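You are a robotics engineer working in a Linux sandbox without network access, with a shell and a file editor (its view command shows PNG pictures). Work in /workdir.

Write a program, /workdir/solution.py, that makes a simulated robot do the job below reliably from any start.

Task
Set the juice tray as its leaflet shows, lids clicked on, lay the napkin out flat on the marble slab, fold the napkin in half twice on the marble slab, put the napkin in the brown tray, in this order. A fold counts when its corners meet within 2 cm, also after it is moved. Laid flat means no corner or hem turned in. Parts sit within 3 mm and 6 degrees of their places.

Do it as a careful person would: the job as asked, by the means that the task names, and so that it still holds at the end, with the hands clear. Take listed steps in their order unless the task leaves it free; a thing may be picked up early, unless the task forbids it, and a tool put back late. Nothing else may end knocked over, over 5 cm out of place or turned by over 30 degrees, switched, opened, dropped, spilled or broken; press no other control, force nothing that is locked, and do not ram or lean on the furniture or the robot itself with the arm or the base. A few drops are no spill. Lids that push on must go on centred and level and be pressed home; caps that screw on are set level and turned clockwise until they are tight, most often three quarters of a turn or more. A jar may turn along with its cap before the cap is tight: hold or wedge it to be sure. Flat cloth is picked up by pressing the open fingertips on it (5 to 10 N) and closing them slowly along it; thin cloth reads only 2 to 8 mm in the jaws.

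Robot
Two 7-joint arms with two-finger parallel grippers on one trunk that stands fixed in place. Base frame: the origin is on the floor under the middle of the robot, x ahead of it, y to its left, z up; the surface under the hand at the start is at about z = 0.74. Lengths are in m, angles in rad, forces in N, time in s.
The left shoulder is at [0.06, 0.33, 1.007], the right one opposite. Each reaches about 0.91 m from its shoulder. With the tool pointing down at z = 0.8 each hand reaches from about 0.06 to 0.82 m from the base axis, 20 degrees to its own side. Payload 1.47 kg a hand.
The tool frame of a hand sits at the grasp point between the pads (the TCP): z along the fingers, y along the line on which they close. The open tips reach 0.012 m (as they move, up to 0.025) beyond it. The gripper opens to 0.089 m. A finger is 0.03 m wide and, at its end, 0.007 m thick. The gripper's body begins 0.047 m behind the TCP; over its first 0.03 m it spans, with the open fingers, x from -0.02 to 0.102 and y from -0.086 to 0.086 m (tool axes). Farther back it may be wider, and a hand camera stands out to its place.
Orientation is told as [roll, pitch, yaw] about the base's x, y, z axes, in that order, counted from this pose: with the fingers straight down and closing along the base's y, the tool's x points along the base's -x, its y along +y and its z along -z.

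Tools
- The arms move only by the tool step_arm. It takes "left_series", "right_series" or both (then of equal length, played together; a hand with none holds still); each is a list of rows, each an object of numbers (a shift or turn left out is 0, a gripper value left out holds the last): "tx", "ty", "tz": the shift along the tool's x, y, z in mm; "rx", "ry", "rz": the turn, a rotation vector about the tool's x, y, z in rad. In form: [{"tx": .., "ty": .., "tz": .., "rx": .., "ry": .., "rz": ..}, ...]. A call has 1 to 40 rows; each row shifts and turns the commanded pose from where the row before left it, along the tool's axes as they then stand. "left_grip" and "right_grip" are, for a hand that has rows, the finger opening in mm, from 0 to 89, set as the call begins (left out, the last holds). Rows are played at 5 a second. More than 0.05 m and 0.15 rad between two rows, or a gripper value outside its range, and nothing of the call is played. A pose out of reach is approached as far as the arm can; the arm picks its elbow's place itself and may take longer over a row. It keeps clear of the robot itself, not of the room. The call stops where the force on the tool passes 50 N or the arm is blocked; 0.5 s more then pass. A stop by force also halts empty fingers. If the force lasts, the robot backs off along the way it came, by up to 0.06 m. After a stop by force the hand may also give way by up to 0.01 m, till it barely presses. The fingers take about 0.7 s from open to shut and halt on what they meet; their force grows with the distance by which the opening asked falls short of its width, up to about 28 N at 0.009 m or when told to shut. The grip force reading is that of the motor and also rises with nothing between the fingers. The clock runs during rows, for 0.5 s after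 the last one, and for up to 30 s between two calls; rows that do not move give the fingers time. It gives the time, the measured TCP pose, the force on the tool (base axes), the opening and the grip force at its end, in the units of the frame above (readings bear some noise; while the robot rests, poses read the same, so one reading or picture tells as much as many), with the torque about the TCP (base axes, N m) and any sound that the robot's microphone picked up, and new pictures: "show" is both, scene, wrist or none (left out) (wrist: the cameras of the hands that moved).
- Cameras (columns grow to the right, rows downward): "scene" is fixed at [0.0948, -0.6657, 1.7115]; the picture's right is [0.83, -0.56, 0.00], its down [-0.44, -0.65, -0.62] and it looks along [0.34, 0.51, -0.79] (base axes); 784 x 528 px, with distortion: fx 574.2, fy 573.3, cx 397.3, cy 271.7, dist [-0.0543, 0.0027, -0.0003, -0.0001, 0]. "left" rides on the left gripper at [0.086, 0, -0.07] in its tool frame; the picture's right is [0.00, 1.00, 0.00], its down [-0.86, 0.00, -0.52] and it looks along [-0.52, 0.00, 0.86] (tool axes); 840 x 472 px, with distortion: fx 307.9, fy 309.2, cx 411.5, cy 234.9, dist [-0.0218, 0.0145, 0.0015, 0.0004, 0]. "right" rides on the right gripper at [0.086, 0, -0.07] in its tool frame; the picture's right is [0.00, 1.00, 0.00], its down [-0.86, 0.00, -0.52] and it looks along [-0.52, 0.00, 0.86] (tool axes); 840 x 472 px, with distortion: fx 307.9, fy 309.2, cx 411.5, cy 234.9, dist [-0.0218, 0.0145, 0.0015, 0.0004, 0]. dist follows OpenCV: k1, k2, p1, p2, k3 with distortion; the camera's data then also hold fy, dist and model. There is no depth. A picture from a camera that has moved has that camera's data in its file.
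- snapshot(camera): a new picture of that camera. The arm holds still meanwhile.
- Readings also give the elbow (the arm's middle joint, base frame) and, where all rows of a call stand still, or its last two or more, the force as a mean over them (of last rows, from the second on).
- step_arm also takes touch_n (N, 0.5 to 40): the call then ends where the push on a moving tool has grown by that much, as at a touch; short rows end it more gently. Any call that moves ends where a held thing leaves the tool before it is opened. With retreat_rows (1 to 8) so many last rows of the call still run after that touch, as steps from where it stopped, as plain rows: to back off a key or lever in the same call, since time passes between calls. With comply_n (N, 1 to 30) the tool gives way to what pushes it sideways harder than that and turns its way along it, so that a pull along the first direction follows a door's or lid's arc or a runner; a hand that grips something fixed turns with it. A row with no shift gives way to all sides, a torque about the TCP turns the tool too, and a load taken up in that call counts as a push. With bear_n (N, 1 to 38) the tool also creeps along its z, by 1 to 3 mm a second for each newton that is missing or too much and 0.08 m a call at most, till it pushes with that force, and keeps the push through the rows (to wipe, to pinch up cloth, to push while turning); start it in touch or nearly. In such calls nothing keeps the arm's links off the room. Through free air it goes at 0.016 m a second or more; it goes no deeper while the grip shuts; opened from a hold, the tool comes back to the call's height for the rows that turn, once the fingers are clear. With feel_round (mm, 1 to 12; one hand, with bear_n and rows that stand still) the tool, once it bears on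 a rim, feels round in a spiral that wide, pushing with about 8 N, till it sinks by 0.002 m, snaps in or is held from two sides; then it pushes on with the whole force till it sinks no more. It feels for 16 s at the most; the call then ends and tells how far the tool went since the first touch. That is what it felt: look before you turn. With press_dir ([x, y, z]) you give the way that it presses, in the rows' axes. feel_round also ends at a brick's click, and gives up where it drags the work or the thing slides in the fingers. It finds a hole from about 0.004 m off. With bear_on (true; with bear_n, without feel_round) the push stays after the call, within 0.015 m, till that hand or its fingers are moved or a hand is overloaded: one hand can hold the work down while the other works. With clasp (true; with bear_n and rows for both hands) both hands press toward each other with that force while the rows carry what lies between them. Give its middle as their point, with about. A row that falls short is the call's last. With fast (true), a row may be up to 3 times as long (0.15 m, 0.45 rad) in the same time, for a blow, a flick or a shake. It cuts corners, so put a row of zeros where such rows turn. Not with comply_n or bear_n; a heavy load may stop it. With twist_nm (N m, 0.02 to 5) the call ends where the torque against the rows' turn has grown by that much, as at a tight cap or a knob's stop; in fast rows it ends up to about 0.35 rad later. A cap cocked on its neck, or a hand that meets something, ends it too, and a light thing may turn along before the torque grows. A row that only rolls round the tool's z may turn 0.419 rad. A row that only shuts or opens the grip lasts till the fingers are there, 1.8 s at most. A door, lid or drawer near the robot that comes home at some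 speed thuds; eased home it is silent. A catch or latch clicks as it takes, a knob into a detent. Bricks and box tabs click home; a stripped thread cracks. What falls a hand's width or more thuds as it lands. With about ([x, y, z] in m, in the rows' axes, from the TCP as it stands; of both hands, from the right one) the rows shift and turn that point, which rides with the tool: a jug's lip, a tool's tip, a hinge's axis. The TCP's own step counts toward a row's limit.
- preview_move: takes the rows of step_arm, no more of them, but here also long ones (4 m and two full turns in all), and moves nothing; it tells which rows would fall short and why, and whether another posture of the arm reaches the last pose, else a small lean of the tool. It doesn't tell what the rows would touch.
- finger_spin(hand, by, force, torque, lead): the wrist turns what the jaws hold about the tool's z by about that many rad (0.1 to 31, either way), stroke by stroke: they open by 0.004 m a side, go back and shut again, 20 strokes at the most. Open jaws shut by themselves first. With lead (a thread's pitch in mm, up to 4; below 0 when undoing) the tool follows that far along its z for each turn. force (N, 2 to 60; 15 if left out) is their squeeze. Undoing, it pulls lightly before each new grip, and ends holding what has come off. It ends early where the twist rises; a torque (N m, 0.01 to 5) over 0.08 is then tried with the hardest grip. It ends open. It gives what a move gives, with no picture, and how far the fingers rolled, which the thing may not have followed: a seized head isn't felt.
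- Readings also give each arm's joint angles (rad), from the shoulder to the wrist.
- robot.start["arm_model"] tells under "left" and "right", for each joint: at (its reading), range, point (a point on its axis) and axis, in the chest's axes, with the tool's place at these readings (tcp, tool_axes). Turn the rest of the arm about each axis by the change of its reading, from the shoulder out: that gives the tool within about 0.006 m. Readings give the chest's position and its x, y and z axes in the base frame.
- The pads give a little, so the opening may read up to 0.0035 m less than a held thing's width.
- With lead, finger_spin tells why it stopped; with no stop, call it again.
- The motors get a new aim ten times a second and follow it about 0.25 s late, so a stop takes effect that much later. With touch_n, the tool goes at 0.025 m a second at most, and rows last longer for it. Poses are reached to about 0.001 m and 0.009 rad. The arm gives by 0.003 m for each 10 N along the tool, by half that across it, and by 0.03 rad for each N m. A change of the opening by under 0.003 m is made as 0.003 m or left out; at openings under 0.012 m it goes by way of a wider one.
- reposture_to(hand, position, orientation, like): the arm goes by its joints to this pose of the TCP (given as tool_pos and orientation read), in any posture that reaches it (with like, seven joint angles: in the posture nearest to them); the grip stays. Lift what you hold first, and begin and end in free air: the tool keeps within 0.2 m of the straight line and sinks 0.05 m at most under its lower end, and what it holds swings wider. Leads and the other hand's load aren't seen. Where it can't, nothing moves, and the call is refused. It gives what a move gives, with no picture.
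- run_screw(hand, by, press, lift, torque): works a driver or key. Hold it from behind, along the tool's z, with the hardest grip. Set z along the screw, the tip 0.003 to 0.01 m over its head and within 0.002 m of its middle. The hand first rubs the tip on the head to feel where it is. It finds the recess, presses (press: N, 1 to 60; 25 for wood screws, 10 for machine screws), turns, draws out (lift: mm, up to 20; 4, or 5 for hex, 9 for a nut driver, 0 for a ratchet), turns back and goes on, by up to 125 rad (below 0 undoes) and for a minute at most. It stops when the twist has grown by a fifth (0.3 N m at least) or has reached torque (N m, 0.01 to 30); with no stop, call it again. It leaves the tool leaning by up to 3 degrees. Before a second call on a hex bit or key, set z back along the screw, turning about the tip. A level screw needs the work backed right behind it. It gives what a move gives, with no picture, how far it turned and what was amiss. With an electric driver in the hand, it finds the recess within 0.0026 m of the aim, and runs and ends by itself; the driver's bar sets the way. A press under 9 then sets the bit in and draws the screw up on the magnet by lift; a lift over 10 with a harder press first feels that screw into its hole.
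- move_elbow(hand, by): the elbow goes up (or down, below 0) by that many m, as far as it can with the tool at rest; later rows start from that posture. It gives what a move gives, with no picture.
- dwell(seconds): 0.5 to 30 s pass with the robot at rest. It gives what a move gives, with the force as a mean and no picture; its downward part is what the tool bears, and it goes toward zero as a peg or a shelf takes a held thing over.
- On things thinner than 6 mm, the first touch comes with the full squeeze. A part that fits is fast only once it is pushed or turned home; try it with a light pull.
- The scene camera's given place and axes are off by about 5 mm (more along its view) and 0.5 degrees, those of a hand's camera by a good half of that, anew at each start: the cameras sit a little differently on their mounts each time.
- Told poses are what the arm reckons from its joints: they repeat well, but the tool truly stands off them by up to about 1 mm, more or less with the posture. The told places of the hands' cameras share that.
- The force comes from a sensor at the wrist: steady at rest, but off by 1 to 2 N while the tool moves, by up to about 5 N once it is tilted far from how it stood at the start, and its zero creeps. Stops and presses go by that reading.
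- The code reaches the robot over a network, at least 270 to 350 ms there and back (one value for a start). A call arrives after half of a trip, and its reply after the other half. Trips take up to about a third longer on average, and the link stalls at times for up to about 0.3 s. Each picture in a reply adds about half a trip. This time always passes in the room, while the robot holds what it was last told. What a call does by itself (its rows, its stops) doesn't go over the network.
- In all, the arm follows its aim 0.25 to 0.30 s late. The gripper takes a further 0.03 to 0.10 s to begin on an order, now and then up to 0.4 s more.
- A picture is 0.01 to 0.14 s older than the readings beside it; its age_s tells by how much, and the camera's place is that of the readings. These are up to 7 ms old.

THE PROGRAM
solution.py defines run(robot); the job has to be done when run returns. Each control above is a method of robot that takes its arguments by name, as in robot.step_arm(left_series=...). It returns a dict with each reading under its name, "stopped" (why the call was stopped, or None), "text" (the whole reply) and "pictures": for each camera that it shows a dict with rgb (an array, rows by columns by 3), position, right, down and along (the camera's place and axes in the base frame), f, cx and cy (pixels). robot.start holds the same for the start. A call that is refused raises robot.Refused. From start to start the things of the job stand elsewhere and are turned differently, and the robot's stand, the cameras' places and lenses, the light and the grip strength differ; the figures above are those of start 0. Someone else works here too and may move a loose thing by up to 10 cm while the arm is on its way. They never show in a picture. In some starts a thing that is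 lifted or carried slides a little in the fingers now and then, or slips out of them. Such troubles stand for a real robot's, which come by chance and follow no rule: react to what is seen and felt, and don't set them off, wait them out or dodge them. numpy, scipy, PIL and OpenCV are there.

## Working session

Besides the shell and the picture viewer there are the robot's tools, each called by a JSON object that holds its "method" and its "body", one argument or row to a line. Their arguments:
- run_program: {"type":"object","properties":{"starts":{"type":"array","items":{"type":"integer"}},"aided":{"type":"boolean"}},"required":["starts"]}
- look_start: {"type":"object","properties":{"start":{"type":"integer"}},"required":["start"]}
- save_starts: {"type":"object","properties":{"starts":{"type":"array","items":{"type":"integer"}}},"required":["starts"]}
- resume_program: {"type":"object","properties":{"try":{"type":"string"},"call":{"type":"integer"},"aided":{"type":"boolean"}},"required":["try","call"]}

Start 0 reads:
time: 0.0
left_tool_pos: [0.3853, 0.0711, 1.0766]
left_orientation: [0.0, -0.004, 0.0]
left_force: [0.0, 0.0, 0.0]
left_moment: [0.0, 0.0, 0.0]
left_grip_width: 0.0888
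left_grasp_force: 0.0
left_joint angles: [0.698, -0.216, -0.023, 1.955, -0.007, 1.4, -2.464]
left_elbow: [0.052, 0.338, 1.3039]
right_tool_pos: [0.2707, -0.6711, 1.0113]
right_orientation: [0.0, 0.0, 0.0]
right_force: [0.0, 0.0, 0.0]
right_moment: [0.0, 0.0, 0.0]
right_grip_width: 0.0888
right_grasp_force: 0.0
right_joint angles: [-1.047, -0.257, 0.026, 2.18, 0.007, 1.216, 2.117]
right_elbow: [0.05, -0.3089, 1.3039]
chest position: [-0.0001, -0.0, 1.0069]
chest axes: [[1.0, 0.0004, 0.0], [-0.0004, 1.0, 0.0], [0.0, 0.0, 1.0]]
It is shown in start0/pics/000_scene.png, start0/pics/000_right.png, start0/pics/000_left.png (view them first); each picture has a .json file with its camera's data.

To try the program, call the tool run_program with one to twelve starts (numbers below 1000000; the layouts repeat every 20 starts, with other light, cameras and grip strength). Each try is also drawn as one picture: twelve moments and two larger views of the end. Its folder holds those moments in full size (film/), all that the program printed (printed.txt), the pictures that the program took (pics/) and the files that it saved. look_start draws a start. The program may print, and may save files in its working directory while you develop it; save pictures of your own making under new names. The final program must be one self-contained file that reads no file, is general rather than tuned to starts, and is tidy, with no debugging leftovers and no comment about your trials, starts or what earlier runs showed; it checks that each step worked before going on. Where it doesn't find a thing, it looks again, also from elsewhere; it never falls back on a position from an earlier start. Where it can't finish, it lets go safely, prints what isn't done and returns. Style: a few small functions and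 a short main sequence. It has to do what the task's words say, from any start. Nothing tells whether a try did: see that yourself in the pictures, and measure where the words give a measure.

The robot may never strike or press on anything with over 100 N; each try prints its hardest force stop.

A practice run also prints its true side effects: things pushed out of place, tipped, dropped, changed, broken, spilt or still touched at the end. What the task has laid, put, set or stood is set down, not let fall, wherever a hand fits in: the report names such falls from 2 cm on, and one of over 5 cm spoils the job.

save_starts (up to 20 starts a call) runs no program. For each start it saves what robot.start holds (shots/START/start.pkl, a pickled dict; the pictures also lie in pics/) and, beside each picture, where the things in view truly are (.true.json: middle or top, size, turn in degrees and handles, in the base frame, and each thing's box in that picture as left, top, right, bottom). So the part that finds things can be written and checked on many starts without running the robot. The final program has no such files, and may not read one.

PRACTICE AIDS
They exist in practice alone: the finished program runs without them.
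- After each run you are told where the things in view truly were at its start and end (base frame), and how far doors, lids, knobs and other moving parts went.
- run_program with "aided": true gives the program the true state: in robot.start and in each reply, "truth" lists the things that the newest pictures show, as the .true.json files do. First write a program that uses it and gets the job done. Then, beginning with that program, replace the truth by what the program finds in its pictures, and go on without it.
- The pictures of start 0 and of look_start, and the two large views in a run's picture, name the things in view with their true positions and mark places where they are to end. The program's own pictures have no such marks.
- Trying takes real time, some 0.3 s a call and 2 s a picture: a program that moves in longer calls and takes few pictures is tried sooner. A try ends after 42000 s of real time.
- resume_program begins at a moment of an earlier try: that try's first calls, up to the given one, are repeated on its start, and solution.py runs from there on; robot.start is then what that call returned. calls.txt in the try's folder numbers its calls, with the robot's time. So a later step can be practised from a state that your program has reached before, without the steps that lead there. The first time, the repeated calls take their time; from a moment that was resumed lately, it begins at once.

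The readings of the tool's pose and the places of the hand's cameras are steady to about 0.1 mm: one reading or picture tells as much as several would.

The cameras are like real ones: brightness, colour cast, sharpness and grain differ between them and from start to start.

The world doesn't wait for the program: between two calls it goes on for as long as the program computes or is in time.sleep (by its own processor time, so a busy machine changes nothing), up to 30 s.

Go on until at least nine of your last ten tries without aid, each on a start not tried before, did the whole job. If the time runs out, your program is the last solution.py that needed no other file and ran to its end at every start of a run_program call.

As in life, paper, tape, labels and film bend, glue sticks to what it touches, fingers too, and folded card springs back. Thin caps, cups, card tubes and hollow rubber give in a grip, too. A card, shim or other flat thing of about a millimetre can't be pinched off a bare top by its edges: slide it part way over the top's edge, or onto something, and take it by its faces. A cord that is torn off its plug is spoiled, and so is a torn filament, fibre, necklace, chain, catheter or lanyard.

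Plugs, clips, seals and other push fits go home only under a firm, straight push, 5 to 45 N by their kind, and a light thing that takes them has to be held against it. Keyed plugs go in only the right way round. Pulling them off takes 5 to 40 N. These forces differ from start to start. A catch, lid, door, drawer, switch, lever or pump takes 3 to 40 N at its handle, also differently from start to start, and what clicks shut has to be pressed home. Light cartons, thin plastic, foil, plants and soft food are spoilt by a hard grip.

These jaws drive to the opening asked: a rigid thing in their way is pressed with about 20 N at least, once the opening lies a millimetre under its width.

```bash
cd /workdir; ls -laR . | head -50; cat start0/pics/*.json; nproc; free -g; python3 -c "import cv2, scipy, numpy, sys; print(cv2.__version__, scipy.__version__, numpy.__version__, sys.version)"; pip list 2>/dev/null
```

```text
.:
total 16
drwxr-xr-x  4 agent agent 4096 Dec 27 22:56 .
drwxr-xr-x 22 root  root  4096 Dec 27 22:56 ..
drwxr-xr-x  2 agent agent 4096 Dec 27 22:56 pics
drwxr-xr-x  3 agent agent 4096 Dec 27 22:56 start0

./pics:
total 8
drwxr-xr-x 2 agent agent 4096 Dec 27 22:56 .
drwxr-xr-x 4 agent agent 4096 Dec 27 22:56 ..

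./start0:
total 12
drwxr-xr-x 3 agent agent 4096 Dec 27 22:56 .
drwxr-xr-x 4 agent agent 4096 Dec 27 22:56 ..
drwxr-xr-x 2 agent agent 4096 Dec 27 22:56 pics

./start0/pics:
total 1536
drwxr-xr-x 2 agent agent   4096 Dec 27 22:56 .
drwxr-xr-x 3 agent agent   4096 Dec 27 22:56 ..
-rw-r--r-- 1 agent agent    274 Jan  1  1970 000_left.json
-rw-r--r-- 1 agent agent 461357 Jan  1  1970 000_left.png
-rw-r--r-- 1 agent agent    276 Jan  1  1970 000_right.json
-rw-r--r-- 1 agent agent 543612 Jan  1  1970 000_right.png
-rw-r--r-- 1 agent agent    278 Jan  1  1970 000_scene.json
-rw-r--r-- 1 agent agent 540877 Jan  1  1970 000_scene.png
{"position": [0.2984, 0.0707, 1.1455], "right": [0.0007, 1.0, 0.0002], "down": [0.8545, -0.0007, 0.5195], "along": [0.5195, -0.0002, -0.8545], "f": 307.9, "cx": 411.5, "cy": 234.9, "fy": 309.2, "dist": [-0.0218, 0.0145, 0.0015, 0.0004, 0], "model": "radial", "age_s": 0.105}{"position": [0.1863, -0.6704, 1.0808], "right": [-0.0004, 1.0, -0.0008], "down": [0.8559, 0.0008, 0.5171], "along": [0.5171, -0.0005, -0.8559], "f": 307.9, "cx": 411.5, "cy": 234.9, "fy": 309.2, "dist": [-0.0218, 0.0145, 0.0015, 0.0004, 0], "model": "radial", "age_s": 0.092}{"position": [0.0948, -0.6657, 1.7115], "right": [0.8294, -0.5586, 0.0], "down": [-0.4402, -0.6535, -0.6158], "along": [0.344, 0.5107, -0.7879], "f": 574.2, "cx": 397.3, "cy": 271.7, "fy": 573.3, "dist": [-0.0543, 0.0027, -0.0003, -0.0001, 0], "model": "radial", "age_s": 0.105}2
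               total        used        free      shared  buff/cache   available
Mem:               3           0           3           0           0           3
Swap:              0           0           0
4.12.0 1.16.1 2.3.5 3.13.15 (main, Aug  5 2026, 12:25:43) [GCC 15.3.0]
```

View /workdir/start0/pics/000_scene.png

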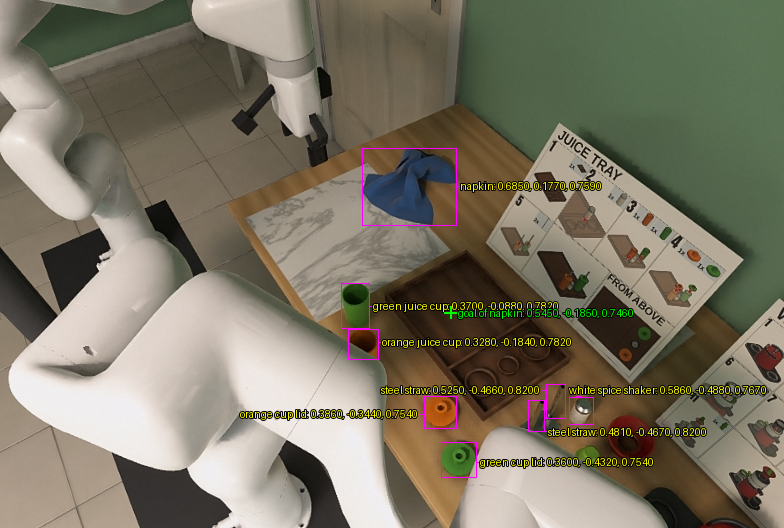

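View /workdir/start0/pics/000_right.png

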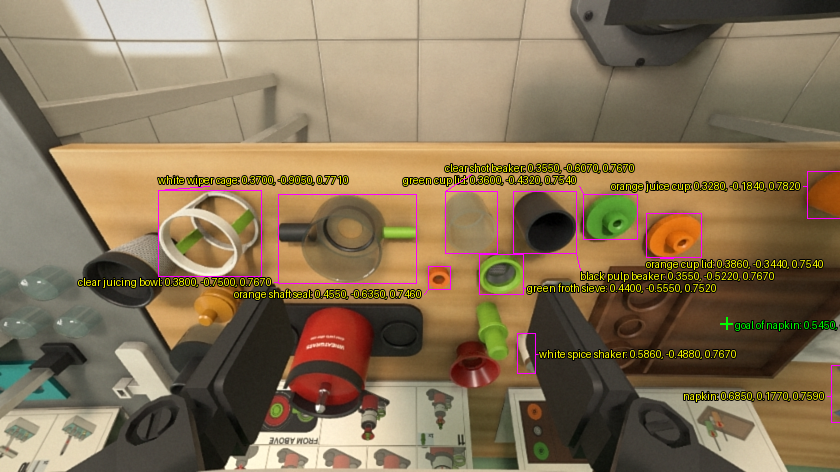

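View /workdir/start0/pics/000_left.png

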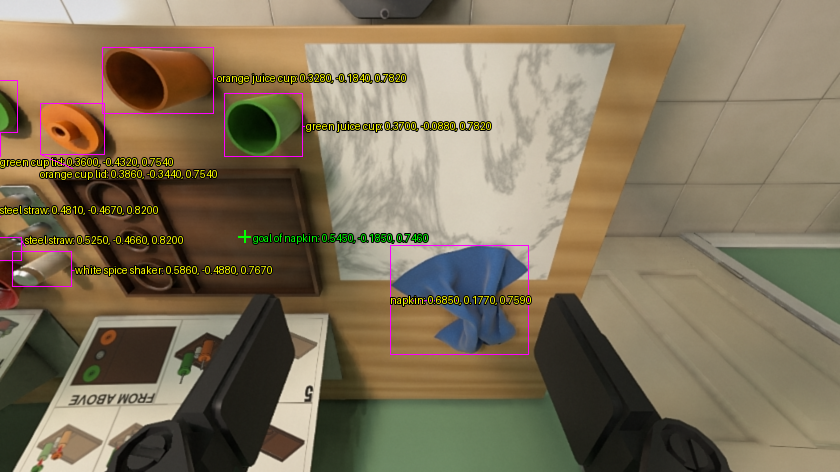

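{"method": "save_starts", "body": {
  "starts": [0,1,2,3,4,5,6,7,8,9,10,11,12,13,14,15,16,17,18,19]
}}

```text
shots/0: start.pkl, pics/000_scene.true.json, pics/000_right.true.json, pics/000_left.true.json
shots/1: start.pkl, pics/000_scene.true.json, pics/000_right.true.json, pics/000_left.true.json
shots/2: start.pkl, pics/000_scene.true.json, pics/000_right.true.json, pics/000_left.true.json
shots/3: start.pkl, pics/000_scene.true.json, pics/000_right.true.json, pics/000_left.true.json
shots/4: start.pkl, pics/000_scene.true.json, pics/000_right.true.json, pics/000_left.true.json
shots/5: start.pkl, pics/000_scene.true.json, pics/000_right.true.json, pics/000_left.true.json
shots/6: start.pkl, pics/000_scene.true.json, pics/000_right.true.json, pics/000_left.true.json
shots/7: start.pkl, pics/000_scene.true.json, pics/000_right.true.json, pics/000_left.true.json
shots/8: start.pkl, pics/000_scene.true.json, pics/000_right.true.json, pics/000_left.true.json
shots/9: start.pkl, pics/000_scene.true.json, pics/000_right.true.json, pics/000_left.true.json
shots/10: start.pkl, pics/000_scene.true.json, pics/000_right.true.json, pics/000_left.true.json
shots/11: start.pkl, pics/000_scene.true.json, pics/000_right.true.json, pics/000_left.true.json
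shots/12: start.pkl, pics/000_scene.true.json, pics/000_right.true.json, pics/000_left.true.json
shots/13: start.pkl, pics/000_scene.true.json, pics/000_right.true.json, pics/000_left.true.json
shots/14: start.pkl, pics/000_scene.true.json, pics/000_right.true.json, pics/000_left.true.json
shots/15: start.pkl, pics/000_scene.true.json, pics/000_right.true.json, pics/000_left.true.json
shots/16: start.pkl, pics/000_scene.true.json, pics/000_right.true.json, pics/000_left.true.json
shots/17: start.pkl, pics/000_scene.true.json, pics/000_right.true.json, pics/000_left.true.json
shots/18: start.pkl, pics/000_scene.true.json, pics/000_right.true.json, pics/000_left.true.json
shots/19: start.pkl, pics/000_scene.true.json, pics/000_right.true.json, pics/000_left.true.json
```

```bash
cd /workdir; ls shots/0 shots/0/pics; cat shots/0/pics/000_scene.true.json; echo; cat shots/0/pics/000_right.true.json; echo; python3 -c "
import pickle
d=pickle.load(open('shots/0/start.pkl','rb'))
for k,v in d.items():
    if k=='pictures':
        for c,p in v.items(): print(c,{a:(b if a!='rgb' else b.shape) for a,b in p.items()})
    else: print(k, v)
"
```

```text
shots/0:
pics
start.pkl

shots/0/pics:
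000_left.json
000_left.png
000_left.true.json
000_right.json
000_right.png
000_right.true.json
000_scene.json
000_scene.png
000_scene.true.json
{"time_s": 0.0, "things": [{"name": "white spice shaker", "centre": [0.586, -0.488, 0.767], "size": [0.03, 0.03, 0.054], "yaw": -118.0, "tilt": 0, "foot_top_z": [0.74, 0.794], "box": [569, 397, 593, 424]}, {"name": "green juice cup", "centre": [0.37, -0.088, 0.782], "size": [0.054, 0.054, 0.085], "yaw": 124.0, "tilt": 0, "foot_top_z": [0.74, 0.825], "box": [341, 283, 369, 328]}, {"name": "steel straw", "centre": [0.481, -0.467, 0.82], "size": [0.008, 0.008, 0.145], "yaw": -89.0, "tilt": 0, "foot_top_z": [0.748, 0.893], "box": [528, 400, 544, 431]}, {"name": "orange juice cup", "centre": [0.328, -0.184, 0.782], "size": [0.054, 0.054, 0.085], "yaw": -84.0, "tilt": 0, "foot_top_z": [0.74, 0.825], "box": [348, 329, 378, 359]}, {"name": "steel straw", "centre": [0.525, -0.466, 0.82], "size": [0.008, 0.008, 0.145], "yaw": -89.0, "tilt": 0, "foot_top_z": [0.748, 0.893], "box": [546, 384, 565, 418]}, {"name": "green cup lid", "centre": [0.36, -0.432, 0.754], "size": [0.058, 0.058, 0.028], "yaw": -97.0, "tilt": 0, "foot_top_z": [0.74, 0.768], "box": [441, 442, 476, 477]}, {"name": "orange cup lid", "centre": [0.386, -0.344, 0.754], "size": [0.058, 0.058, 0.028], "yaw": 5.0, "tilt": 0, "foot_top_z": [0.74, 0.768], "box": [424, 396, 456, 428]}, {"name": "napkin", "centre": [0.685, 0.177, 0.759], "corners": [[0.567, 0.216, 0.746], [0.644, 0.035, 0.741], [0.79, 0.143, 0.745], [0.746, 0.246, 0.766]], "top_z": 0.801, "own_corners": [[0.785, 0.207, 0.744], [0.773, 0.114, 0.741], [0.644, 0.035, 0.741], [0.612, 0.262, 0.741]], "lies_open": 0.4, "box": [362, 148, 456, 225]}, {"name": "marble slab", "top": [0.465, 0.125, 0.74], "size": [0.34, 0.33],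 "yaw": -90.0}, {"name": "brown tray", "top": [0.545, -0.185, 0.746], "size": [0.196, 0.196], "yaw": -90.0}, {"name": "clear shot beaker", "centre": [0.355, -0.607, 0.767], "size": [0.054, 0.054, 0.055], "yaw": -90.0, "tilt": 0, "foot_top_z": [0.74, 0.795]}, {"name": "clear juicing bowl", "centre": [0.38, -0.75, 0.767], "size": [0.166, 0.09, 0.055], "yaw": -90.0, "tilt": 0, "foot_top_z": [0.74, 0.795]}, {"name": "black pulp beaker", "centre": [0.355, -0.522, 0.767], "size": [0.054, 0.054, 0.055], "yaw": -90.0, "tilt": 0, "foot_top_z": [0.74, 0.795]}, {"name": "orange shaft seal", "centre": [0.455, -0.635, 0.746], "size": [0.029, 0.029, 0.013], "yaw": -90.0, "tilt": 0, "foot_top_z": [0.74, 0.753]}, {"name": "green froth sieve", "centre": [0.44, -0.555, 0.752], "size": [0.056, 0.056, 0.025], "yaw": -90.0, "tilt": 0, "foot_top_z": [0.74, 0.765]}, {"name": "white wiper cage", "centre": [0.37, -0.905, 0.771], "size": [0.082, 0.082, 0.062], "yaw": -70.0, "tilt": 0, "foot_top_z": [0.74, 0.802]}]}
{"time_s": 0.0, "things": [{"name": "white spice shaker", "centre": [0.586, -0.488, 0.767], "size": [0.03, 0.03, 0.054], "yaw": -118.0, "tilt": 0, "foot_top_z": [0.74, 0.794], "box": [517, 333, 535, 373]}, {"name": "green juice cup", "centre": [0.37, -0.088, 0.782], "size": [0.054, 0.054, 0.085], "yaw": 124.0, "tilt": 0, "foot_top_z": [0.74, 0.825]}, {"name": "steel straw", "centre": [0.481, -0.467, 0.82], "size": [0.008, 0.008, 0.145], "yaw": -89.0, "tilt": 0, "foot_top_z": [0.748, 0.893]}, {"name": "orange juice cup", "centre": [0.328, -0.184, 0.782], "size": [0.054, 0.054, 0.085], "yaw": -84.0, "tilt": 0, "foot_top_z": [0.74, 0.825], "box": [807, 171, 842, 218]}, {"name": "steel straw", "centre": [0.525, -0.466, 0.82], "size": [0.008, 0.008, 0.145], "yaw": -89.0, "tilt": 0, "foot_top_z":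 [0.748, 0.893]}, {"name": "green cup lid", "centre": [0.36, -0.432, 0.754], "size": [0.058, 0.058, 0.028], "yaw": -97.0, "tilt": 0, "foot_top_z": [0.74, 0.768], "box": [583, 194, 637, 239]}, {"name": "orange cup lid", "centre": [0.386, -0.344, 0.754], "size": [0.058, 0.058, 0.028], "yaw": 5.0, "tilt": 0, "foot_top_z": [0.74, 0.768], "box": [646, 213, 701, 257]}, {"name": "napkin", "centre": [0.685, 0.177, 0.759], "corners": [[0.567, 0.216, 0.746], [0.644, 0.035, 0.741], [0.79, 0.143, 0.745], [0.746, 0.246, 0.766]], "top_z": 0.801, "own_corners": [[0.785, 0.207, 0.744], [0.773, 0.114, 0.741], [0.644, 0.035, 0.741], [0.612, 0.262, 0.741]], "lies_open": 0.4, "box": [831, 365, 848, 422]}, {"name": "marble slab", "top": [0.465, 0.125, 0.74], "size": [0.34, 0.33], "yaw": -90.0}, {"name": "brown tray", "top": [0.545, -0.185, 0.746], "size": [0.196, 0.196], "yaw": -90.0}, {"name": "clear shot beaker", "centre": [0.355, -0.607, 0.767], "size": [0.054, 0.054, 0.055], "yaw": -90.0, "tilt": 0, "foot_top_z": [0.74, 0.795], "box": [445, 191, 497, 253]}, {"name": "clear juicing bowl", "centre": [0.38, -0.75, 0.767], "size": [0.166, 0.09, 0.055], "yaw": -90.0, "tilt": 0, "foot_top_z": [0.74, 0.795], "box": [278, 194, 416, 283]}, {"name": "black pulp beaker", "centre": [0.355, -0.522, 0.767], "size": [0.054, 0.054, 0.055], "yaw": -90.0, "tilt": 0, "foot_top_z": [0.74, 0.795], "box": [513, 191, 576, 253]}, {"name": "orange shaft seal", "centre": [0.455, -0.635, 0.746], "size": [0.029, 0.029, 0.013], "yaw": -90.0, "tilt": 0, "foot_top_z": [0.74, 0.753], "box": [428, 266, 450, 289]}, {"name": "green froth sieve", "centre": [0.44, -0.555, 0.752], "size": [0.056, 0.056, 0.025], "yaw": -90.0, "tilt": 0, "foot_top_z": [0.74, 0.765], "box": [479, 254, 523, 294]}, {"name": "white wiper cage", "centre":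 [0.37, -0.905, 0.771], "size": [0.082, 0.082, 0.062], "yaw": -70.0, "tilt": 0, "foot_top_z": [0.74, 0.802], "box": [158, 190, 261, 276]}]}
stopped None
text time: 0.0
left_tool_pos: [0.3853, 0.0711, 1.0766]
left_orientation: [0.0, -0.004, 0.0]
left_force: [0.0, 0.0, 0.0]
left_moment: [0.0, 0.0, 0.0]
left_grip_width: 0.0888
left_grasp_force: 0.0
left_joint angles: [0.698, -0.216, -0.023, 1.955, -0.007, 1.4, -2.464]
left_elbow: [0.052, 0.338, 1.3039]
right_tool_pos: [0.2707, -0.6711, 1.0113]
right_orientation: [0.0, 0.0, 0.0]
right_force: [0.0, 0.0, 0.0]
right_moment: [0.0, 0.0, 0.0]
right_grip_width: 0.0888
right_grasp_force: 0.0
right_joint angles: [-1.047, -0.257, 0.026, 2.18, 0.007, 1.216, 2.117]
right_elbow: [0.05, -0.3089, 1.3039]
chest position: [-0.0001, -0.0, 1.0069]
chest axes: [[1.0, 0.0004, 0.0], [-0.0004, 1.0, 0.0], [0.0, 0.0, 1.0]]
time 0.0
left_tool_pos [0.3853, 0.0711, 1.0766]
left_orientation [0.0, -0.004, 0.0]
left_force [0.0, 0.0, 0.0]
left_moment [0.0, 0.0, 0.0]
left_grip_width 0.0888
left_grasp_force 0.0
left_joint angles [0.698, -0.216, -0.023, 1.955, -0.007, 1.4, -2.464]
left_elbow [0.052, 0.338, 1.3039]
right_tool_pos [0.2707, -0.6711, 1.0113]
right_orientation [0.0, 0.0, 0.0]
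right_force [0.0, 0.0, 0.0]
right_moment [0.0, 0.0, 0.0]
right_grip_width 0.0888
right_grasp_force 0.0
right_joint angles [-1.047, -0.257, 0.026, 2.18, 0.007, 1.216, 2.117]
right_elbow [0.05, -0.3089, 1.3039]
chest position [-0.0001, -0.0, 1.0069]
chest axes [[1.0, 0.0004, 0.0], [-0.0004, 1.0, 0.0], [0.0, 0.0, 1.0]]
scene {'position': array([ 0.0948, -0.6657,  1.7115]), 'right': array([ 0.8294, -0.5586,  0.    ]), 'down': array([-0.4402, -0.6535, -0.6158]), 'along': array([ 0.344 ,  0.5107, -0.7879]), 'f': 574.2, 'cx': 397.3, 'cy': 271.7, 'fy': 573.3, 'dist': array([-0.0543,  0.0027, -0.0003, -0.0001,  0.    ]), 'model': 'radial', 'age_s': 0.105, 'rgb': (528, 784, 3)}
right {'position': array([ 0.1863, -0.6704,  1.0808]), 'right': array([-4.e-04,  1.e+00, -8.e-04]), 'down': array([8.559e-01, 8.000e-04, 5.171e-01]), 'along': array([ 5.171e-01, -5.000e-04, -8.559e-01]), 'f': 307.9, 'cx': 411.5, 'cy': 234.9, 'fy': 309.2, 'dist': array([-0.0218,  0.0145,  0.0015,  0.0004,  0.    ]), 'model': 'radial', 'age_s': 0.092, 'rgb': (472, 840, 3)}
left {'position': array([0.2984, 0.0707, 1.1455]), 'right': array([7.e-04, 1.e+00, 2.e-04]), 'down': array([ 8.545e-01, -7.000e-04,  5.195e-01]), 'along': array([ 5.195e-01, -2.000e-04, -8.545e-01]), 'f': 307.9, 'cx': 411.5, 'cy': 234.9, 'fy': 309.2, 'dist': array([-0.0218,  0.0145,  0.0015,  0.0004,  0.    ]), 'model': 'radial', 'age_s': 0.105, 'rgb': (472, 840, 3)}
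arm_model {'left': {'at': [0.69848, -0.21572, -0.02199, 1.95529, -0.00716, 1.39958, -2.46458], 'range': [[-3.05433, 3.05433], [-2.02458, 2.05949], [-3.05433, 3.05433], [-0.05236, 3.15905], [-3.05433, 3.05433], [-1.65806, 3.10669], [-3.05433, 3.05433]], 'point': [[0.06, 0.33, 0.0], [0.06, 0.33, 0.0], [0.012, 0.3703, 0.2862], [0.052, 0.3382, 0.2974], [0.3254, 0.1187, 0.3163], [0.3254, 0.1187, 0.3163], [0.3849, 0.071, 0.2194]], 'axis': [[0.0, 0.0, -1.0], [0.6431, 0.7658, 0.0], [0.1639, -0.1376, -0.9768], [0.6264, 0.7795, -0.0047], [-0.7679, 0.6181, 0.1681], [0.6274, 0.7787, 0.0023], [-0.0032, -0.0004, 1.0]], 'slides': [False, False, False, False, False, False, False], 'tcp': [0.3853, 0.0711, 0.0696], 'tool_axes': [[-1.0, 0.0012, -0.0032], [0.0012, 1.0, 0.0004], [0.0032, 0.0004, -1.0]]}, 'right': {'at': [-1.04737, -0.25656, 0.02653, 2.18061, 0.00716, 1.21649, 2.11778], 'range': [[-3.05433, 3.05433], [-2.02458, 2.05949], [-3.05433, 3.05433], [-0.05236, 3.15905], [-3.05433, 3.05433], [-1.65806, 3.10669], [-3.05433, 3.05433]], 'point': [[0.06, -0.33, 0.0], [0.06, -0.33, 0.0], [0.0228, -0.2656, 0.2834], [0.0494, -0.3089, 0.2967], [0.2308, -0.606, 0.2509], [0.2308, -0.606, 0.2509], [0.2704, -0.671, 0.154]], 'axis': [[0.0, 0.0, 1.0], [0.8662, 0.4998, 0.0], [-0.1268, 0.2198, 0.9673], [0.853, 0.5218, -0.0067], [0.4876, -0.8016, -0.3461], [0.8543, 0.5197, 0.0], [0.0004, -0.0008, -1.0]], 'slides': [False, False, False, False, False, False, False], 'tcp': [0.2704, -0.6712, 0.0042], 'tool_axes': [[-1.0, 0.0005, -0.0004], [0.0005, 1.0, -0.0008], [0.0004, -0.0008, -1.0]]}}
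```

View /workdir/shots/0/pics/000_scene.png

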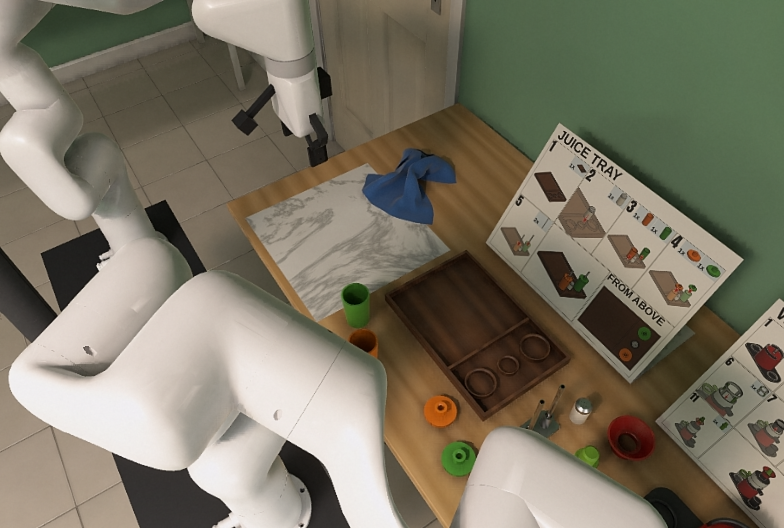

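```bash
cd /workdir; mkdir -p dev; cat > dev/mont.py <<'E'
import sys, cv2, numpy as np
def mont(files, out, cols, scale=1.0, crop=None, labels=None):
    ims=[]
    for i,f in enumerate(files):
        im=cv2.imread(f) if isinstance(f,str) else f.copy()
        if crop: im=im[crop[1]:crop[3],crop[0]:crop[2]]
        im=cv2.resize(im,None,fx=scale,fy=scale,interpolation=cv2.INTER_AREA if scale<1 else cv2.INTER_CUBIC)
        cv2.putText(im,str(labels[i] if labels else i),(5,20),0,0.6,(0,255,255),2)
        ims.append(im)
    h=max(i.shape[0] for i in ims); w=max(i.shape[1] for i in ims)
    ims=[cv2.copyMakeBorder(i,0,h-i.shape[0],0,w-i.shape[1],0) for i in ims]
    while len(ims)%cols: ims.append(np.zeros_like(ims[0]))
    cv2.imwrite(out,np.vstack([np.hstack(ims[r:r+cols]) for r in range(0,len(ims),cols)]))
E
cd dev; python3 -c "
from mont import mont
mont([f'../shots/{i}/pics/000_scene.png' for i in range(0,9)],'m1.png',3,0.8)
mont([f'../shots/{i}/pics/000_scene.png' for i in range(9,20)],'m2.png',3,0.8,labels=list(range(9,20)))
"
python3 - <<'E'
import json
for i in range(20):
    th={}
    for c in ['scene','left','right']:
        for t in json.load(open(f'/workdir/shots/{i}/pics/000_{c}.true.json'))['things']:
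            th[(t['name'],tuple(t.get('centre',t.get('top'))))]=t
    print(i)
    for k,t in sorted(th.items()):
        if t['name'] in ('clear shot beaker','clear juicing bowl','black pulp beaker','orange shaft seal','green froth sieve','white wiper cage') and i>1: continue
        print('   ',t['name'],k[1],t.get('size'),t.get('yaw'),t.get('lies_open',''),t.get('top_z',''))
E
```

```text
0
    black pulp beaker (0.355, -0.522, 0.767) [0.054, 0.054, 0.055] -90.0  
    brown tray (0.545, -0.185, 0.746) [0.196, 0.196] -90.0  
    clear juicing bowl (0.38, -0.75, 0.767) [0.166, 0.09, 0.055] -90.0  
    clear shot beaker (0.355, -0.607, 0.767) [0.054, 0.054, 0.055] -90.0  
    green cup lid (0.36, -0.432, 0.754) [0.058, 0.058, 0.028] -97.0  
    green froth sieve (0.44, -0.555, 0.752) [0.056, 0.056, 0.025] -90.0  
    green juice cup (0.37, -0.088, 0.782) [0.054, 0.054, 0.085] 124.0  
    marble slab (0.465, 0.125, 0.74) [0.34, 0.33] -90.0  
    napkin (0.685, 0.177, 0.759) None None 0.4 0.801
    orange cup lid (0.386, -0.344, 0.754) [0.058, 0.058, 0.028] 5.0  
    orange juice cup (0.328, -0.184, 0.782) [0.054, 0.054, 0.085] -84.0  
    orange shaft seal (0.455, -0.635, 0.746) [0.029, 0.029, 0.013] -90.0  
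    steel straw (0.481, -0.467, 0.82) [0.008, 0.008, 0.145] -89.0  
    steel straw (0.525, -0.466, 0.82) [0.008, 0.008, 0.145] -89.0  
    white spice shaker (0.586, -0.488, 0.767) [0.03, 0.03, 0.054] -118.0  
    white wiper cage (0.37, -0.905, 0.771) [0.082, 0.082, 0.062] -70.0  
1
    black pulp beaker (0.355, -0.372, 0.767) [0.054, 0.054, 0.055] -90.0  
    brown tray (0.545, -0.09, 0.751) [0.32, 0.21, 0.022] -90.0  
    brown tray (0.545, -0.035, 0.746) [0.196, 0.196] -90.0  
    clear shot beaker (0.355, -0.457, 0.767) [0.054, 0.054, 0.055] -90.0  
    green cup lid (0.326, -0.241, 0.754) [0.058, 0.058, 0.028] 178.0  
    green froth sieve (0.44, -0.405, 0.752) [0.056, 0.056, 0.025] -90.0  
    green juice cup (0.38, 0.045, 0.782) [0.054, 0.054, 0.085] -125.0  
    green pusher (0.52, -0.41, 0.781) [0.04, 0.04, 0.082] -90.0  
    marble slab (0.465, 0.275, 0.74) [0.34, 0.33] -90.0  
    napkin (0.705, 0.302, 0.756) None None 0.36 0.804
    orange cup lid (0.342, -0.15, 0.754) [0.058, 0.058, 0.028] 62.0  
    orange juice cup (0.398, -0.06, 0.782) [0.054, 0.054, 0.085] -89.0  
    steel straw (0.456, -0.309, 0.82) [0.008, 0.008, 0.145] -117.0  
    steel straw (0.496, -0.329, 0.82) [0.008, 0.008, 0.145] -117.0  
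    steel straw holder (0.476, -0.319, 0.762) [0.044, 0.084, 0.045] -117.0  
    white spice shaker (0.394, -0.28, 0.767) [0.03, 0.03, 0.054] 161.0  
2
    brown tray (0.595, -0.035, 0.746) [0.196, 0.196] -90.0  
    green cup lid (0.428, -0.217, 0.754) [0.058, 0.058, 0.028] -95.0  
    green juice cup (0.402, -0.131, 0.782) [0.054, 0.054, 0.085] -83.0  
    marble slab (0.515, 0.275, 0.74) [0.34, 0.33] -90.0  
    napkin (0.708, 0.332, 0.756) None None 0.44 0.797
    orange cup lid (0.401, -0.297, 0.754) [0.058, 0.058, 0.028] 176.0  
    orange juice cup (0.4, 0.089, 0.783) [0.054, 0.054, 0.085] -121.0  
    red juicer base (0.615, -0.635, 0.805) [0.26, 0.112, 0.13] -90.0  
    steel straw (0.618, -0.294, 0.82) [0.008, 0.008, 0.145] -103.0  
    steel straw (0.661, -0.303, 0.82) [0.008, 0.008, 0.145] -103.0  
    white spice shaker (0.531, -0.29, 0.767) [0.03, 0.03, 0.054] -88.0  
3
    brown tray (0.495, -0.14, 0.751) [0.32, 0.21, 0.022] -90.0  
    brown tray (0.495, -0.085, 0.746) [0.196, 0.196] -90.0  
    green cup lid (0.319, -0.308, 0.754) [0.058, 0.058, 0.028] 128.0  
    green juice cup (0.329, 0.044, 0.783) [0.054, 0.054, 0.085] 0.0  
    green pusher (0.47, -0.46, 0.781) [0.04, 0.04, 0.082] -90.0  
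    leaflet (0.754, -0.033, 0.873) [0.42, 0.193, 0.265] -89.0  
    marble slab (0.415, 0.225, 0.74) [0.34, 0.33] -90.0  
    napkin (0.658, 0.247, 0.754) None None 0.39 0.786
    orange cup lid (0.317, -0.189, 0.754) [0.058, 0.058, 0.028] -129.0  
    orange juice cup (0.312, -0.068, 0.782) [0.054, 0.054, 0.085] 84.0  
    steel straw (0.551, -0.393, 0.82) [0.008, 0.008, 0.145] -77.0  
    steel straw (0.594, -0.383, 0.82) [0.008, 0.008, 0.145] -77.0  
    steel straw holder (0.573, -0.388, 0.762) [0.044, 0.084, 0.045] -77.0  
    white spice shaker (0.444, -0.357, 0.767) [0.03, 0.03, 0.054] -85.0  
4
    brown tray (0.545, -0.085, 0.746) [0.196, 0.196] -90.0  
    green cup lid (0.352, -0.345, 0.754) [0.058, 0.058, 0.028] -109.0  
    green juice cup (0.336, 0.022, 0.782) [0.054, 0.054, 0.085] 125.0  
    marble slab (0.465, 0.225, 0.74) [0.34, 0.33] -90.0  
    napkin (0.6, 0.241, 0.759) None None 0.34 0.796
    orange cup lid (0.385, -0.253, 0.754) [0.058, 0.058, 0.028] -102.0  
    orange juice cup (0.308, -0.255, 0.782) [0.054, 0.054, 0.085] 179.0  
    steel straw (0.505, -0.371, 0.82) [0.008, 0.008, 0.145] -63.0  
    steel straw (0.544, -0.351, 0.82) [0.008, 0.008, 0.145] -63.0  
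    white spice shaker (0.335, -0.13, 0.767) [0.03, 0.03, 0.054] -156.0  
5
    brown tray (0.545, -0.09, 0.751) [0.32, 0.21, 0.022] -90.0  
    brown tray (0.545, -0.035, 0.746) [0.196, 0.196] -90.0  
    green cup lid (0.356, -0.298, 0.754) [0.058, 0.058, 0.028] 89.0  
    green juice cup (0.388, 0.086, 0.783) [0.054, 0.054, 0.085] -8.0  
    green pusher (0.52, -0.41, 0.781) [0.04, 0.04, 0.082] -90.0  
    marble slab (0.465, 0.275, 0.74) [0.34, 0.33] -90.0  
    napkin (0.665, 0.306, 0.759) None None 0.39 0.806
    orange cup lid (0.373, -0.116, 0.754) [0.058, 0.058, 0.028] -103.0  
    orange juice cup (0.345, -0.016, 0.782) [0.054, 0.054, 0.085] 60.0  
    steel straw (0.527, -0.324, 0.82) [0.008, 0.008, 0.145] -87.0  
    steel straw (0.571, -0.321, 0.82) [0.008, 0.008, 0.145] -87.0  
    steel straw holder (0.549, -0.322, 0.762) [0.044, 0.084, 0.045] -87.0  
    white spice shaker (0.465, -0.314, 0.767) [0.03, 0.03, 0.054] 37.0  
6
    brown tray (0.495, -0.14, 0.751) [0.32, 0.21, 0.022] -90.0  
    brown tray (0.495, -0.085, 0.746) [0.196, 0.196] -90.0  
    green cup lid (0.294, -0.329, 0.754) [0.058, 0.058, 0.028] -140.0  
    green juice cup (0.298, 0.041, 0.783) [0.054, 0.054, 0.085] 108.0  
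    green pusher (0.47, -0.46, 0.781) [0.04, 0.04, 0.082] -90.0  
    leaflet (0.763, -0.162, 0.873) [0.42, 0.193, 0.265] -101.0  
    marble slab (0.415, 0.225, 0.74) [0.34, 0.33] -90.0  
    napkin (0.586, 0.253, 0.759) None None 0.35 0.807
    orange cup lid (0.327, -0.218, 0.754) [0.058, 0.058, 0.028] 178.0  
    orange juice cup (0.289, -0.081, 0.782) [0.054, 0.054, 0.085] -117.0  
    red feed hopper (0.565, -0.475, 0.76) [0.08, 0.08, 0.04] -90.0  
    steel straw (0.494, -0.344, 0.82) [0.008, 0.008, 0.145] -109.0  
    steel straw (0.536, -0.358, 0.82) [0.008, 0.008, 0.145] -109.0  
    steel straw holder (0.515, -0.351, 0.762) [0.044, 0.084, 0.045] -109.0  
    white spice shaker (0.387, -0.349, 0.767) [0.03, 0.03, 0.054] -137.0  
7
    brown tray (0.445, -0.19, 0.751) [0.32, 0.21, 0.022] -90.0  
    brown tray (0.445, -0.135, 0.746) [0.196, 0.196] -90.0  
    green cup lid (0.287, -0.329, 0.754) [0.058, 0.058, 0.028] -74.0  
    green juice cup (0.209, -0.042, 0.782) [0.054, 0.054, 0.085] 42.0  
    green pusher (0.42, -0.51, 0.781) [0.04, 0.04, 0.082] -90.0  
    leaflet (0.707, -0.221, 0.873) [0.42, 0.193, 0.265] -83.0  
    marble slab (0.365, 0.175, 0.74) [0.34, 0.33] -90.0  
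    napkin (0.519, 0.201, 0.755) None None 0.41 0.79
    orange cup lid (0.235, -0.245, 0.754) [0.058, 0.058, 0.028] -88.0  
    orange juice cup (0.252, -0.136, 0.782) [0.054, 0.054, 0.085] -69.0  
    steel straw (0.387, -0.398, 0.82) [0.008, 0.008, 0.145] -82.0  
    steel straw (0.431, -0.392, 0.82) [0.008, 0.008, 0.145] -82.0  
    steel straw holder (0.409, -0.395, 0.762) [0.044, 0.084, 0.045] -82.0  
    white spice shaker (0.487, -0.423, 0.767) [0.03, 0.03, 0.054] 169.0  
8
    brown tray (0.545, -0.09, 0.751) [0.32, 0.21, 0.022] -90.0  
    brown tray (0.545, -0.035, 0.746) [0.196, 0.196] -90.0  
    green cup lid (0.323, -0.262, 0.754) [0.058, 0.058, 0.028] 59.0  
    green juice cup (0.361, -0.009, 0.782) [0.054, 0.054, 0.085] 137.0  
    green pusher (0.52, -0.41, 0.781) [0.04, 0.04, 0.082] -90.0  
    marble slab (0.465, 0.275, 0.74) [0.34, 0.33] -90.0  
    napkin (0.651, 0.337, 0.755) None None 0.41 0.79
    orange cup lid (0.434, -0.326, 0.754) [0.058, 0.058, 0.028] -9.0  
    orange juice cup (0.327, -0.109, 0.782) [0.054, 0.054, 0.085] -176.0  
    steel straw (0.512, -0.303, 0.82) [0.008, 0.008, 0.145] -102.0  
    steel straw (0.555, -0.312, 0.82) [0.008, 0.008, 0.145] -102.0  
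    steel straw holder (0.534, -0.308, 0.762) [0.044, 0.084, 0.045] -102.0  
    white spice shaker (0.615, -0.302, 0.767) [0.03, 0.03, 0.054] -12.0  
9
    brown tray (0.545, -0.14, 0.751) [0.32, 0.21, 0.022] -90.0  
    brown tray (0.545, -0.085, 0.746) [0.196, 0.196] -90.0  
    green cup lid (0.387, -0.289, 0.754) [0.058, 0.058, 0.028] -159.0  
    green juice cup (0.357, 0.044, 0.783) [0.054, 0.054, 0.085] 18.0  
    green pusher (0.52, -0.46, 0.781) [0.04, 0.04, 0.082] -90.0  
    marble slab (0.465, 0.225, 0.74) [0.34, 0.33] -90.0  
    napkin (0.702, 0.231, 0.756) None None 0.33 0.803
    orange cup lid (0.374, -0.182, 0.754) [0.058, 0.058, 0.028] -102.0  
    orange juice cup (0.331, -0.077, 0.782) [0.054, 0.054, 0.085] -60.0  
    red feed hopper (0.615, -0.475, 0.76) [0.08, 0.08, 0.04] -90.0  
    steel straw (0.559, -0.375, 0.82) [0.008, 0.008, 0.145] -76.0  
    steel straw (0.602, -0.364, 0.82) [0.008, 0.008, 0.145] -76.0  
    steel straw holder (0.581, -0.369, 0.762) [0.044, 0.084, 0.045] -76.0  
    white spice shaker (0.299, -0.192, 0.767) [0.03, 0.03, 0.054] -48.0  
10
    brown tray (0.595, -0.135, 0.746) [0.196, 0.196] -90.0  
    green cup lid (0.423, -0.333, 0.754) [0.058, 0.058, 0.028] -64.0  
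    green juice cup (0.427, -0.007, 0.783) [0.054, 0.054, 0.085] -180.0  
    marble slab (0.515, 0.175, 0.74) [0.34, 0.33] -90.0  
    napkin (0.723, 0.229, 0.756) None None 0.4 0.8
    orange cup lid (0.404, -0.236, 0.754) [0.058, 0.058, 0.028] -113.0  
    orange juice cup (0.336, -0.054, 0.782) [0.054, 0.054, 0.085] 54.0  
    steel straw (0.504, -0.43, 0.82) [0.008, 0.008, 0.145] -72.0  
    steel straw (0.546, -0.416, 0.82) [0.008, 0.008, 0.145] -72.0  
    white spice shaker (0.614, -0.407, 0.767) [0.03, 0.03, 0.054] -146.0  
11
    brown tray (0.545, -0.19, 0.751) [0.32, 0.21, 0.022] -90.0  
    brown tray (0.545, -0.135, 0.746) [0.196, 0.196] -90.0  
    green cup lid (0.378, -0.333, 0.754) [0.058, 0.058, 0.028] 15.0  
    green juice cup (0.361, -0.05, 0.782) [0.054, 0.054, 0.085] -85.0  
    green pusher (0.52, -0.51, 0.781) [0.04, 0.04, 0.082] -90.0  
    marble slab (0.465, 0.175, 0.74) [0.34, 0.33] -90.0  
    napkin (0.641, 0.227, 0.759) None None 0.38 0.801
    orange cup lid (0.353, -0.236, 0.754) [0.058, 0.058, 0.028] 167.0  
    orange juice cup (0.378, -0.154, 0.782) [0.054, 0.054, 0.085] 97.0  
    steel straw (0.497, -0.417, 0.82) [0.008, 0.008, 0.145] -94.0  
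    steel straw (0.541, -0.419, 0.82) [0.008, 0.008, 0.145] -94.0  
    steel straw holder (0.519, -0.418, 0.762) [0.044, 0.084, 0.045] -94.0  
    white spice shaker (0.728, -0.39, 0.767) [0.03, 0.03, 0.054] -52.0  
12
    brown tray (0.515, -0.064, 0.746) [0.196, 0.196] -89.0  
    brown tray (0.516, -0.119, 0.751) [0.32, 0.21, 0.022] -89.0  
    green cup lid (0.354, -0.274, 0.754) [0.058, 0.058, 0.028] -89.0  
    green juice cup (0.335, 0.039, 0.783) [0.054, 0.054, 0.085] 72.0  
    green pusher (0.52, -0.46, 0.781) [0.04, 0.04, 0.082] -90.0  
    marble slab (0.465, 0.225, 0.74) [0.34, 0.33] -90.0  
    napkin (0.638, 0.246, 0.759) None None 0.39 0.809
    orange cup lid (0.33, -0.191, 0.754) [0.058, 0.058, 0.028] -11.0  
    orange juice cup (0.334, -0.077, 0.782) [0.054, 0.054, 0.085] -90.0  
    steel straw (0.445, -0.33, 0.82) [0.008, 0.008, 0.145] -114.0  
    steel straw (0.486, -0.348, 0.82) [0.008, 0.008, 0.145] -114.0  
    steel straw holder (0.466, -0.339, 0.762) [0.044, 0.084, 0.045] -114.0  
    white spice shaker (0.356, -0.357, 0.767) [0.03, 0.03, 0.054] -60.0  
13
    brown tray (0.545, -0.19, 0.751) [0.32, 0.21, 0.022] -90.0  
    brown tray (0.545, -0.135, 0.746) [0.196, 0.196] -90.0  
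    green cup lid (0.344, -0.377, 0.754) [0.058, 0.058, 0.028] -13.0  
    green juice cup (0.353, -0.019, 0.783) [0.054, 0.054, 0.085] 37.0  
    green pusher (0.52, -0.51, 0.781) [0.04, 0.04, 0.082] -90.0  
    leaflet (0.812, -0.191, 0.873) [0.42, 0.193, 0.265] -85.0  
    marble slab (0.465, 0.175, 0.74) [0.34, 0.33] -90.0  
    napkin (0.664, 0.198, 0.757) None None 0.37 0.8
    orange cup lid (0.351, -0.26, 0.754) [0.058, 0.058, 0.028] -86.0  
    orange juice cup (0.343, -0.107, 0.782) [0.054, 0.054, 0.085] -97.0  
    steel straw (0.564, -0.398, 0.82) [0.008, 0.008, 0.145] -103.0  
    steel straw (0.606, -0.408, 0.82) [0.008, 0.008, 0.145] -103.0  
    steel straw holder (0.585, -0.403, 0.762) [0.044, 0.084, 0.045] -103.0  
    white spice shaker (0.44, -0.41, 0.767) [0.03, 0.03, 0.054] -24.0  
14
    brown tray (0.445, -0.09, 0.751) [0.32, 0.21, 0.022] -90.0  
    brown tray (0.445, -0.035, 0.746) [0.196, 0.196] -90.0  
    green cup lid (0.217, -0.261, 0.754) [0.058, 0.058, 0.028] -123.0  
    green juice cup (0.276, 0.044, 0.782) [0.054, 0.054, 0.085] 133.0  
    green pusher (0.42, -0.41, 0.781) [0.04, 0.04, 0.082] -90.0  
    leaflet (0.723, -0.054, 0.873) [0.42, 0.193, 0.265] -81.0  
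    marble slab (0.365, 0.275, 0.74) [0.34, 0.33] -90.0  
    napkin (0.585, 0.291, 0.755) None None 0.41 0.788
    orange cup lid (0.267, -0.149, 0.754) [0.058, 0.058, 0.028] -83.0  
    orange juice cup (0.262, -0.05, 0.782) [0.054, 0.054, 0.085] -130.0  
    red feed hopper (0.515, -0.425, 0.76) [0.08, 0.08, 0.04] -90.0  
    steel straw (0.489, -0.339, 0.82) [0.008, 0.008, 0.145] -71.0  
    steel straw (0.531, -0.325, 0.82) [0.008, 0.008, 0.145] -71.0  
    steel straw holder (0.51, -0.332, 0.762) [0.044, 0.084, 0.045] -71.0  
    white spice shaker (0.311, -0.286, 0.767) [0.03, 0.03, 0.054] 95.0  
15
    brown tray (0.595, -0.135, 0.746) [0.196, 0.196] -90.0  
    green cup lid (0.423, -0.346, 0.754) [0.058, 0.058, 0.028] -79.0  
    green juice cup (0.383, -0.034, 0.782) [0.054, 0.054, 0.085] -99.0  
    marble slab (0.515, 0.175, 0.74) [0.34, 0.33] -90.0  
    napkin (0.783, 0.226, 0.756) None None 0.38 0.801
    orange cup lid (0.414, -0.206, 0.754) [0.058, 0.058, 0.028] 169.0  
    orange juice cup (0.399, -0.115, 0.782) [0.054, 0.054, 0.085] 3.0  
    steel straw (0.601, -0.429, 0.82) [0.008, 0.008, 0.145] -82.0  
    steel straw (0.645, -0.423, 0.82) [0.008, 0.008, 0.145] -82.0  
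    white spice shaker (0.505, -0.441, 0.767) [0.03, 0.03, 0.054] 113.0  
16
    brown tray (0.595, -0.14, 0.751) [0.32, 0.21, 0.022] -90.0  
    brown tray (0.595, -0.085, 0.746) [0.196, 0.196] -90.0  
    green cup lid (0.423, -0.334, 0.754) [0.058, 0.058, 0.028] -159.0  
    green juice cup (0.398, 0.044, 0.783) [0.054, 0.054, 0.085] -109.0  
    green pusher (0.57, -0.46, 0.781) [0.04, 0.04, 0.082] -90.0  
    marble slab (0.515, 0.225, 0.74) [0.34, 0.33] -90.0  
    napkin (0.693, 0.266, 0.758) None None 0.34 0.795
    orange cup lid (0.371, -0.208, 0.754) [0.058, 0.058, 0.028] -172.0  
    orange juice cup (0.415, -0.127, 0.782) [0.054, 0.054, 0.085] -101.0  
    steel straw (0.576, -0.383, 0.82) [0.008, 0.008, 0.145] -86.0  
    steel straw (0.62, -0.38, 0.82) [0.008, 0.008, 0.145] -86.0  
    steel straw holder (0.598, -0.382, 0.762) [0.044, 0.084, 0.045] -86.0  
    white spice shaker (0.44, -0.212, 0.767) [0.03, 0.03, 0.054] -19.0  
17
    brown tray (0.495, -0.14, 0.751) [0.32, 0.21, 0.022] -90.0  
    brown tray (0.495, -0.085, 0.746) [0.196, 0.196] -90.0  
    green cup lid (0.28, -0.319, 0.754) [0.058, 0.058, 0.028] -127.0  
    green juice cup (0.329, 0.016, 0.782) [0.054, 0.054, 0.085] 157.0  
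    green pusher (0.47, -0.46, 0.781) [0.04, 0.04, 0.082] -90.0  
    marble slab (0.415, 0.225, 0.74) [0.34, 0.33] -90.0  
    napkin (0.57, 0.245, 0.76) None None 0.39 0.8
    orange cup lid (0.292, -0.17, 0.754) [0.058, 0.058, 0.028] -81.0  
    orange juice cup (0.291, -0.068, 0.782) [0.054, 0.054, 0.085] -90.0  
    red feed hopper (0.565, -0.475, 0.76) [0.08, 0.08, 0.04] -90.0  
    steel straw (0.421, -0.375, 0.82) [0.008, 0.008, 0.145] -96.0  
    steel straw (0.465, -0.38, 0.82) [0.008, 0.008, 0.145] -96.0  
    steel straw holder (0.443, -0.378, 0.762) [0.044, 0.084, 0.045] -96.0  
    white spice shaker (0.563, -0.33, 0.767) [0.03, 0.03, 0.054] 88.0  
18
    brown tray (0.545, -0.085, 0.746) [0.196, 0.196] -90.0  
    green cup lid (0.37, -0.275, 0.754) [0.058, 0.058, 0.028] -92.0  
    green juice cup (0.386, -0.02, 0.782) [0.054, 0.054, 0.085] -177.0  
    marble slab (0.465, 0.225, 0.74) [0.34, 0.33] -90.0  
    napkin (0.673, 0.25, 0.756) None None 0.39 0.796
    orange cup lid (0.38, -0.187, 0.754) [0.058, 0.058, 0.028] -86.0  
    orange juice cup (0.323, -0.103, 0.782) [0.054, 0.054, 0.085] -36.0  
    steel straw (0.623, -0.357, 0.82) [0.008, 0.008, 0.145] -74.0  
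    steel straw (0.665, -0.344, 0.82) [0.008, 0.008, 0.145] -74.0  
    white spice shaker (0.394, -0.34, 0.767) [0.03, 0.03, 0.054] -109.0  
19
    brown tray (0.495, -0.14, 0.751) [0.32, 0.21, 0.022] -90.0  
    brown tray (0.495, -0.085, 0.746) [0.196, 0.196] -90.0  
    green cup lid (0.315, -0.275, 0.754) [0.058, 0.058, 0.028] -97.0  
    green juice cup (0.288, 0.044, 0.783) [0.054, 0.054, 0.085] 173.0  
    green pusher (0.47, -0.46, 0.781) [0.04, 0.04, 0.082] -90.0  
    leaflet (0.758, -0.136, 0.873) [0.42, 0.193, 0.265] -92.0  
    marble slab (0.415, 0.225, 0.74) [0.34, 0.33] -90.0  
    napkin (0.655, 0.256, 0.756) None None 0.39 0.801
    orange cup lid (0.285, -0.178, 0.754) [0.058, 0.058, 0.028] -14.0  
    orange juice cup (0.318, -0.083, 0.782) [0.054, 0.054, 0.085] -126.0  
    steel straw (0.436, -0.344, 0.82) [0.008, 0.008, 0.145] -123.0  
    steel straw (0.473, -0.368, 0.82) [0.008, 0.008, 0.145] -123.0  
    steel straw holder (0.455, -0.356, 0.762) [0.044, 0.084, 0.045] -123.0  
    white spice shaker (0.657, -0.392, 0.767) [0.03, 0.03, 0.054] 47.0  
```

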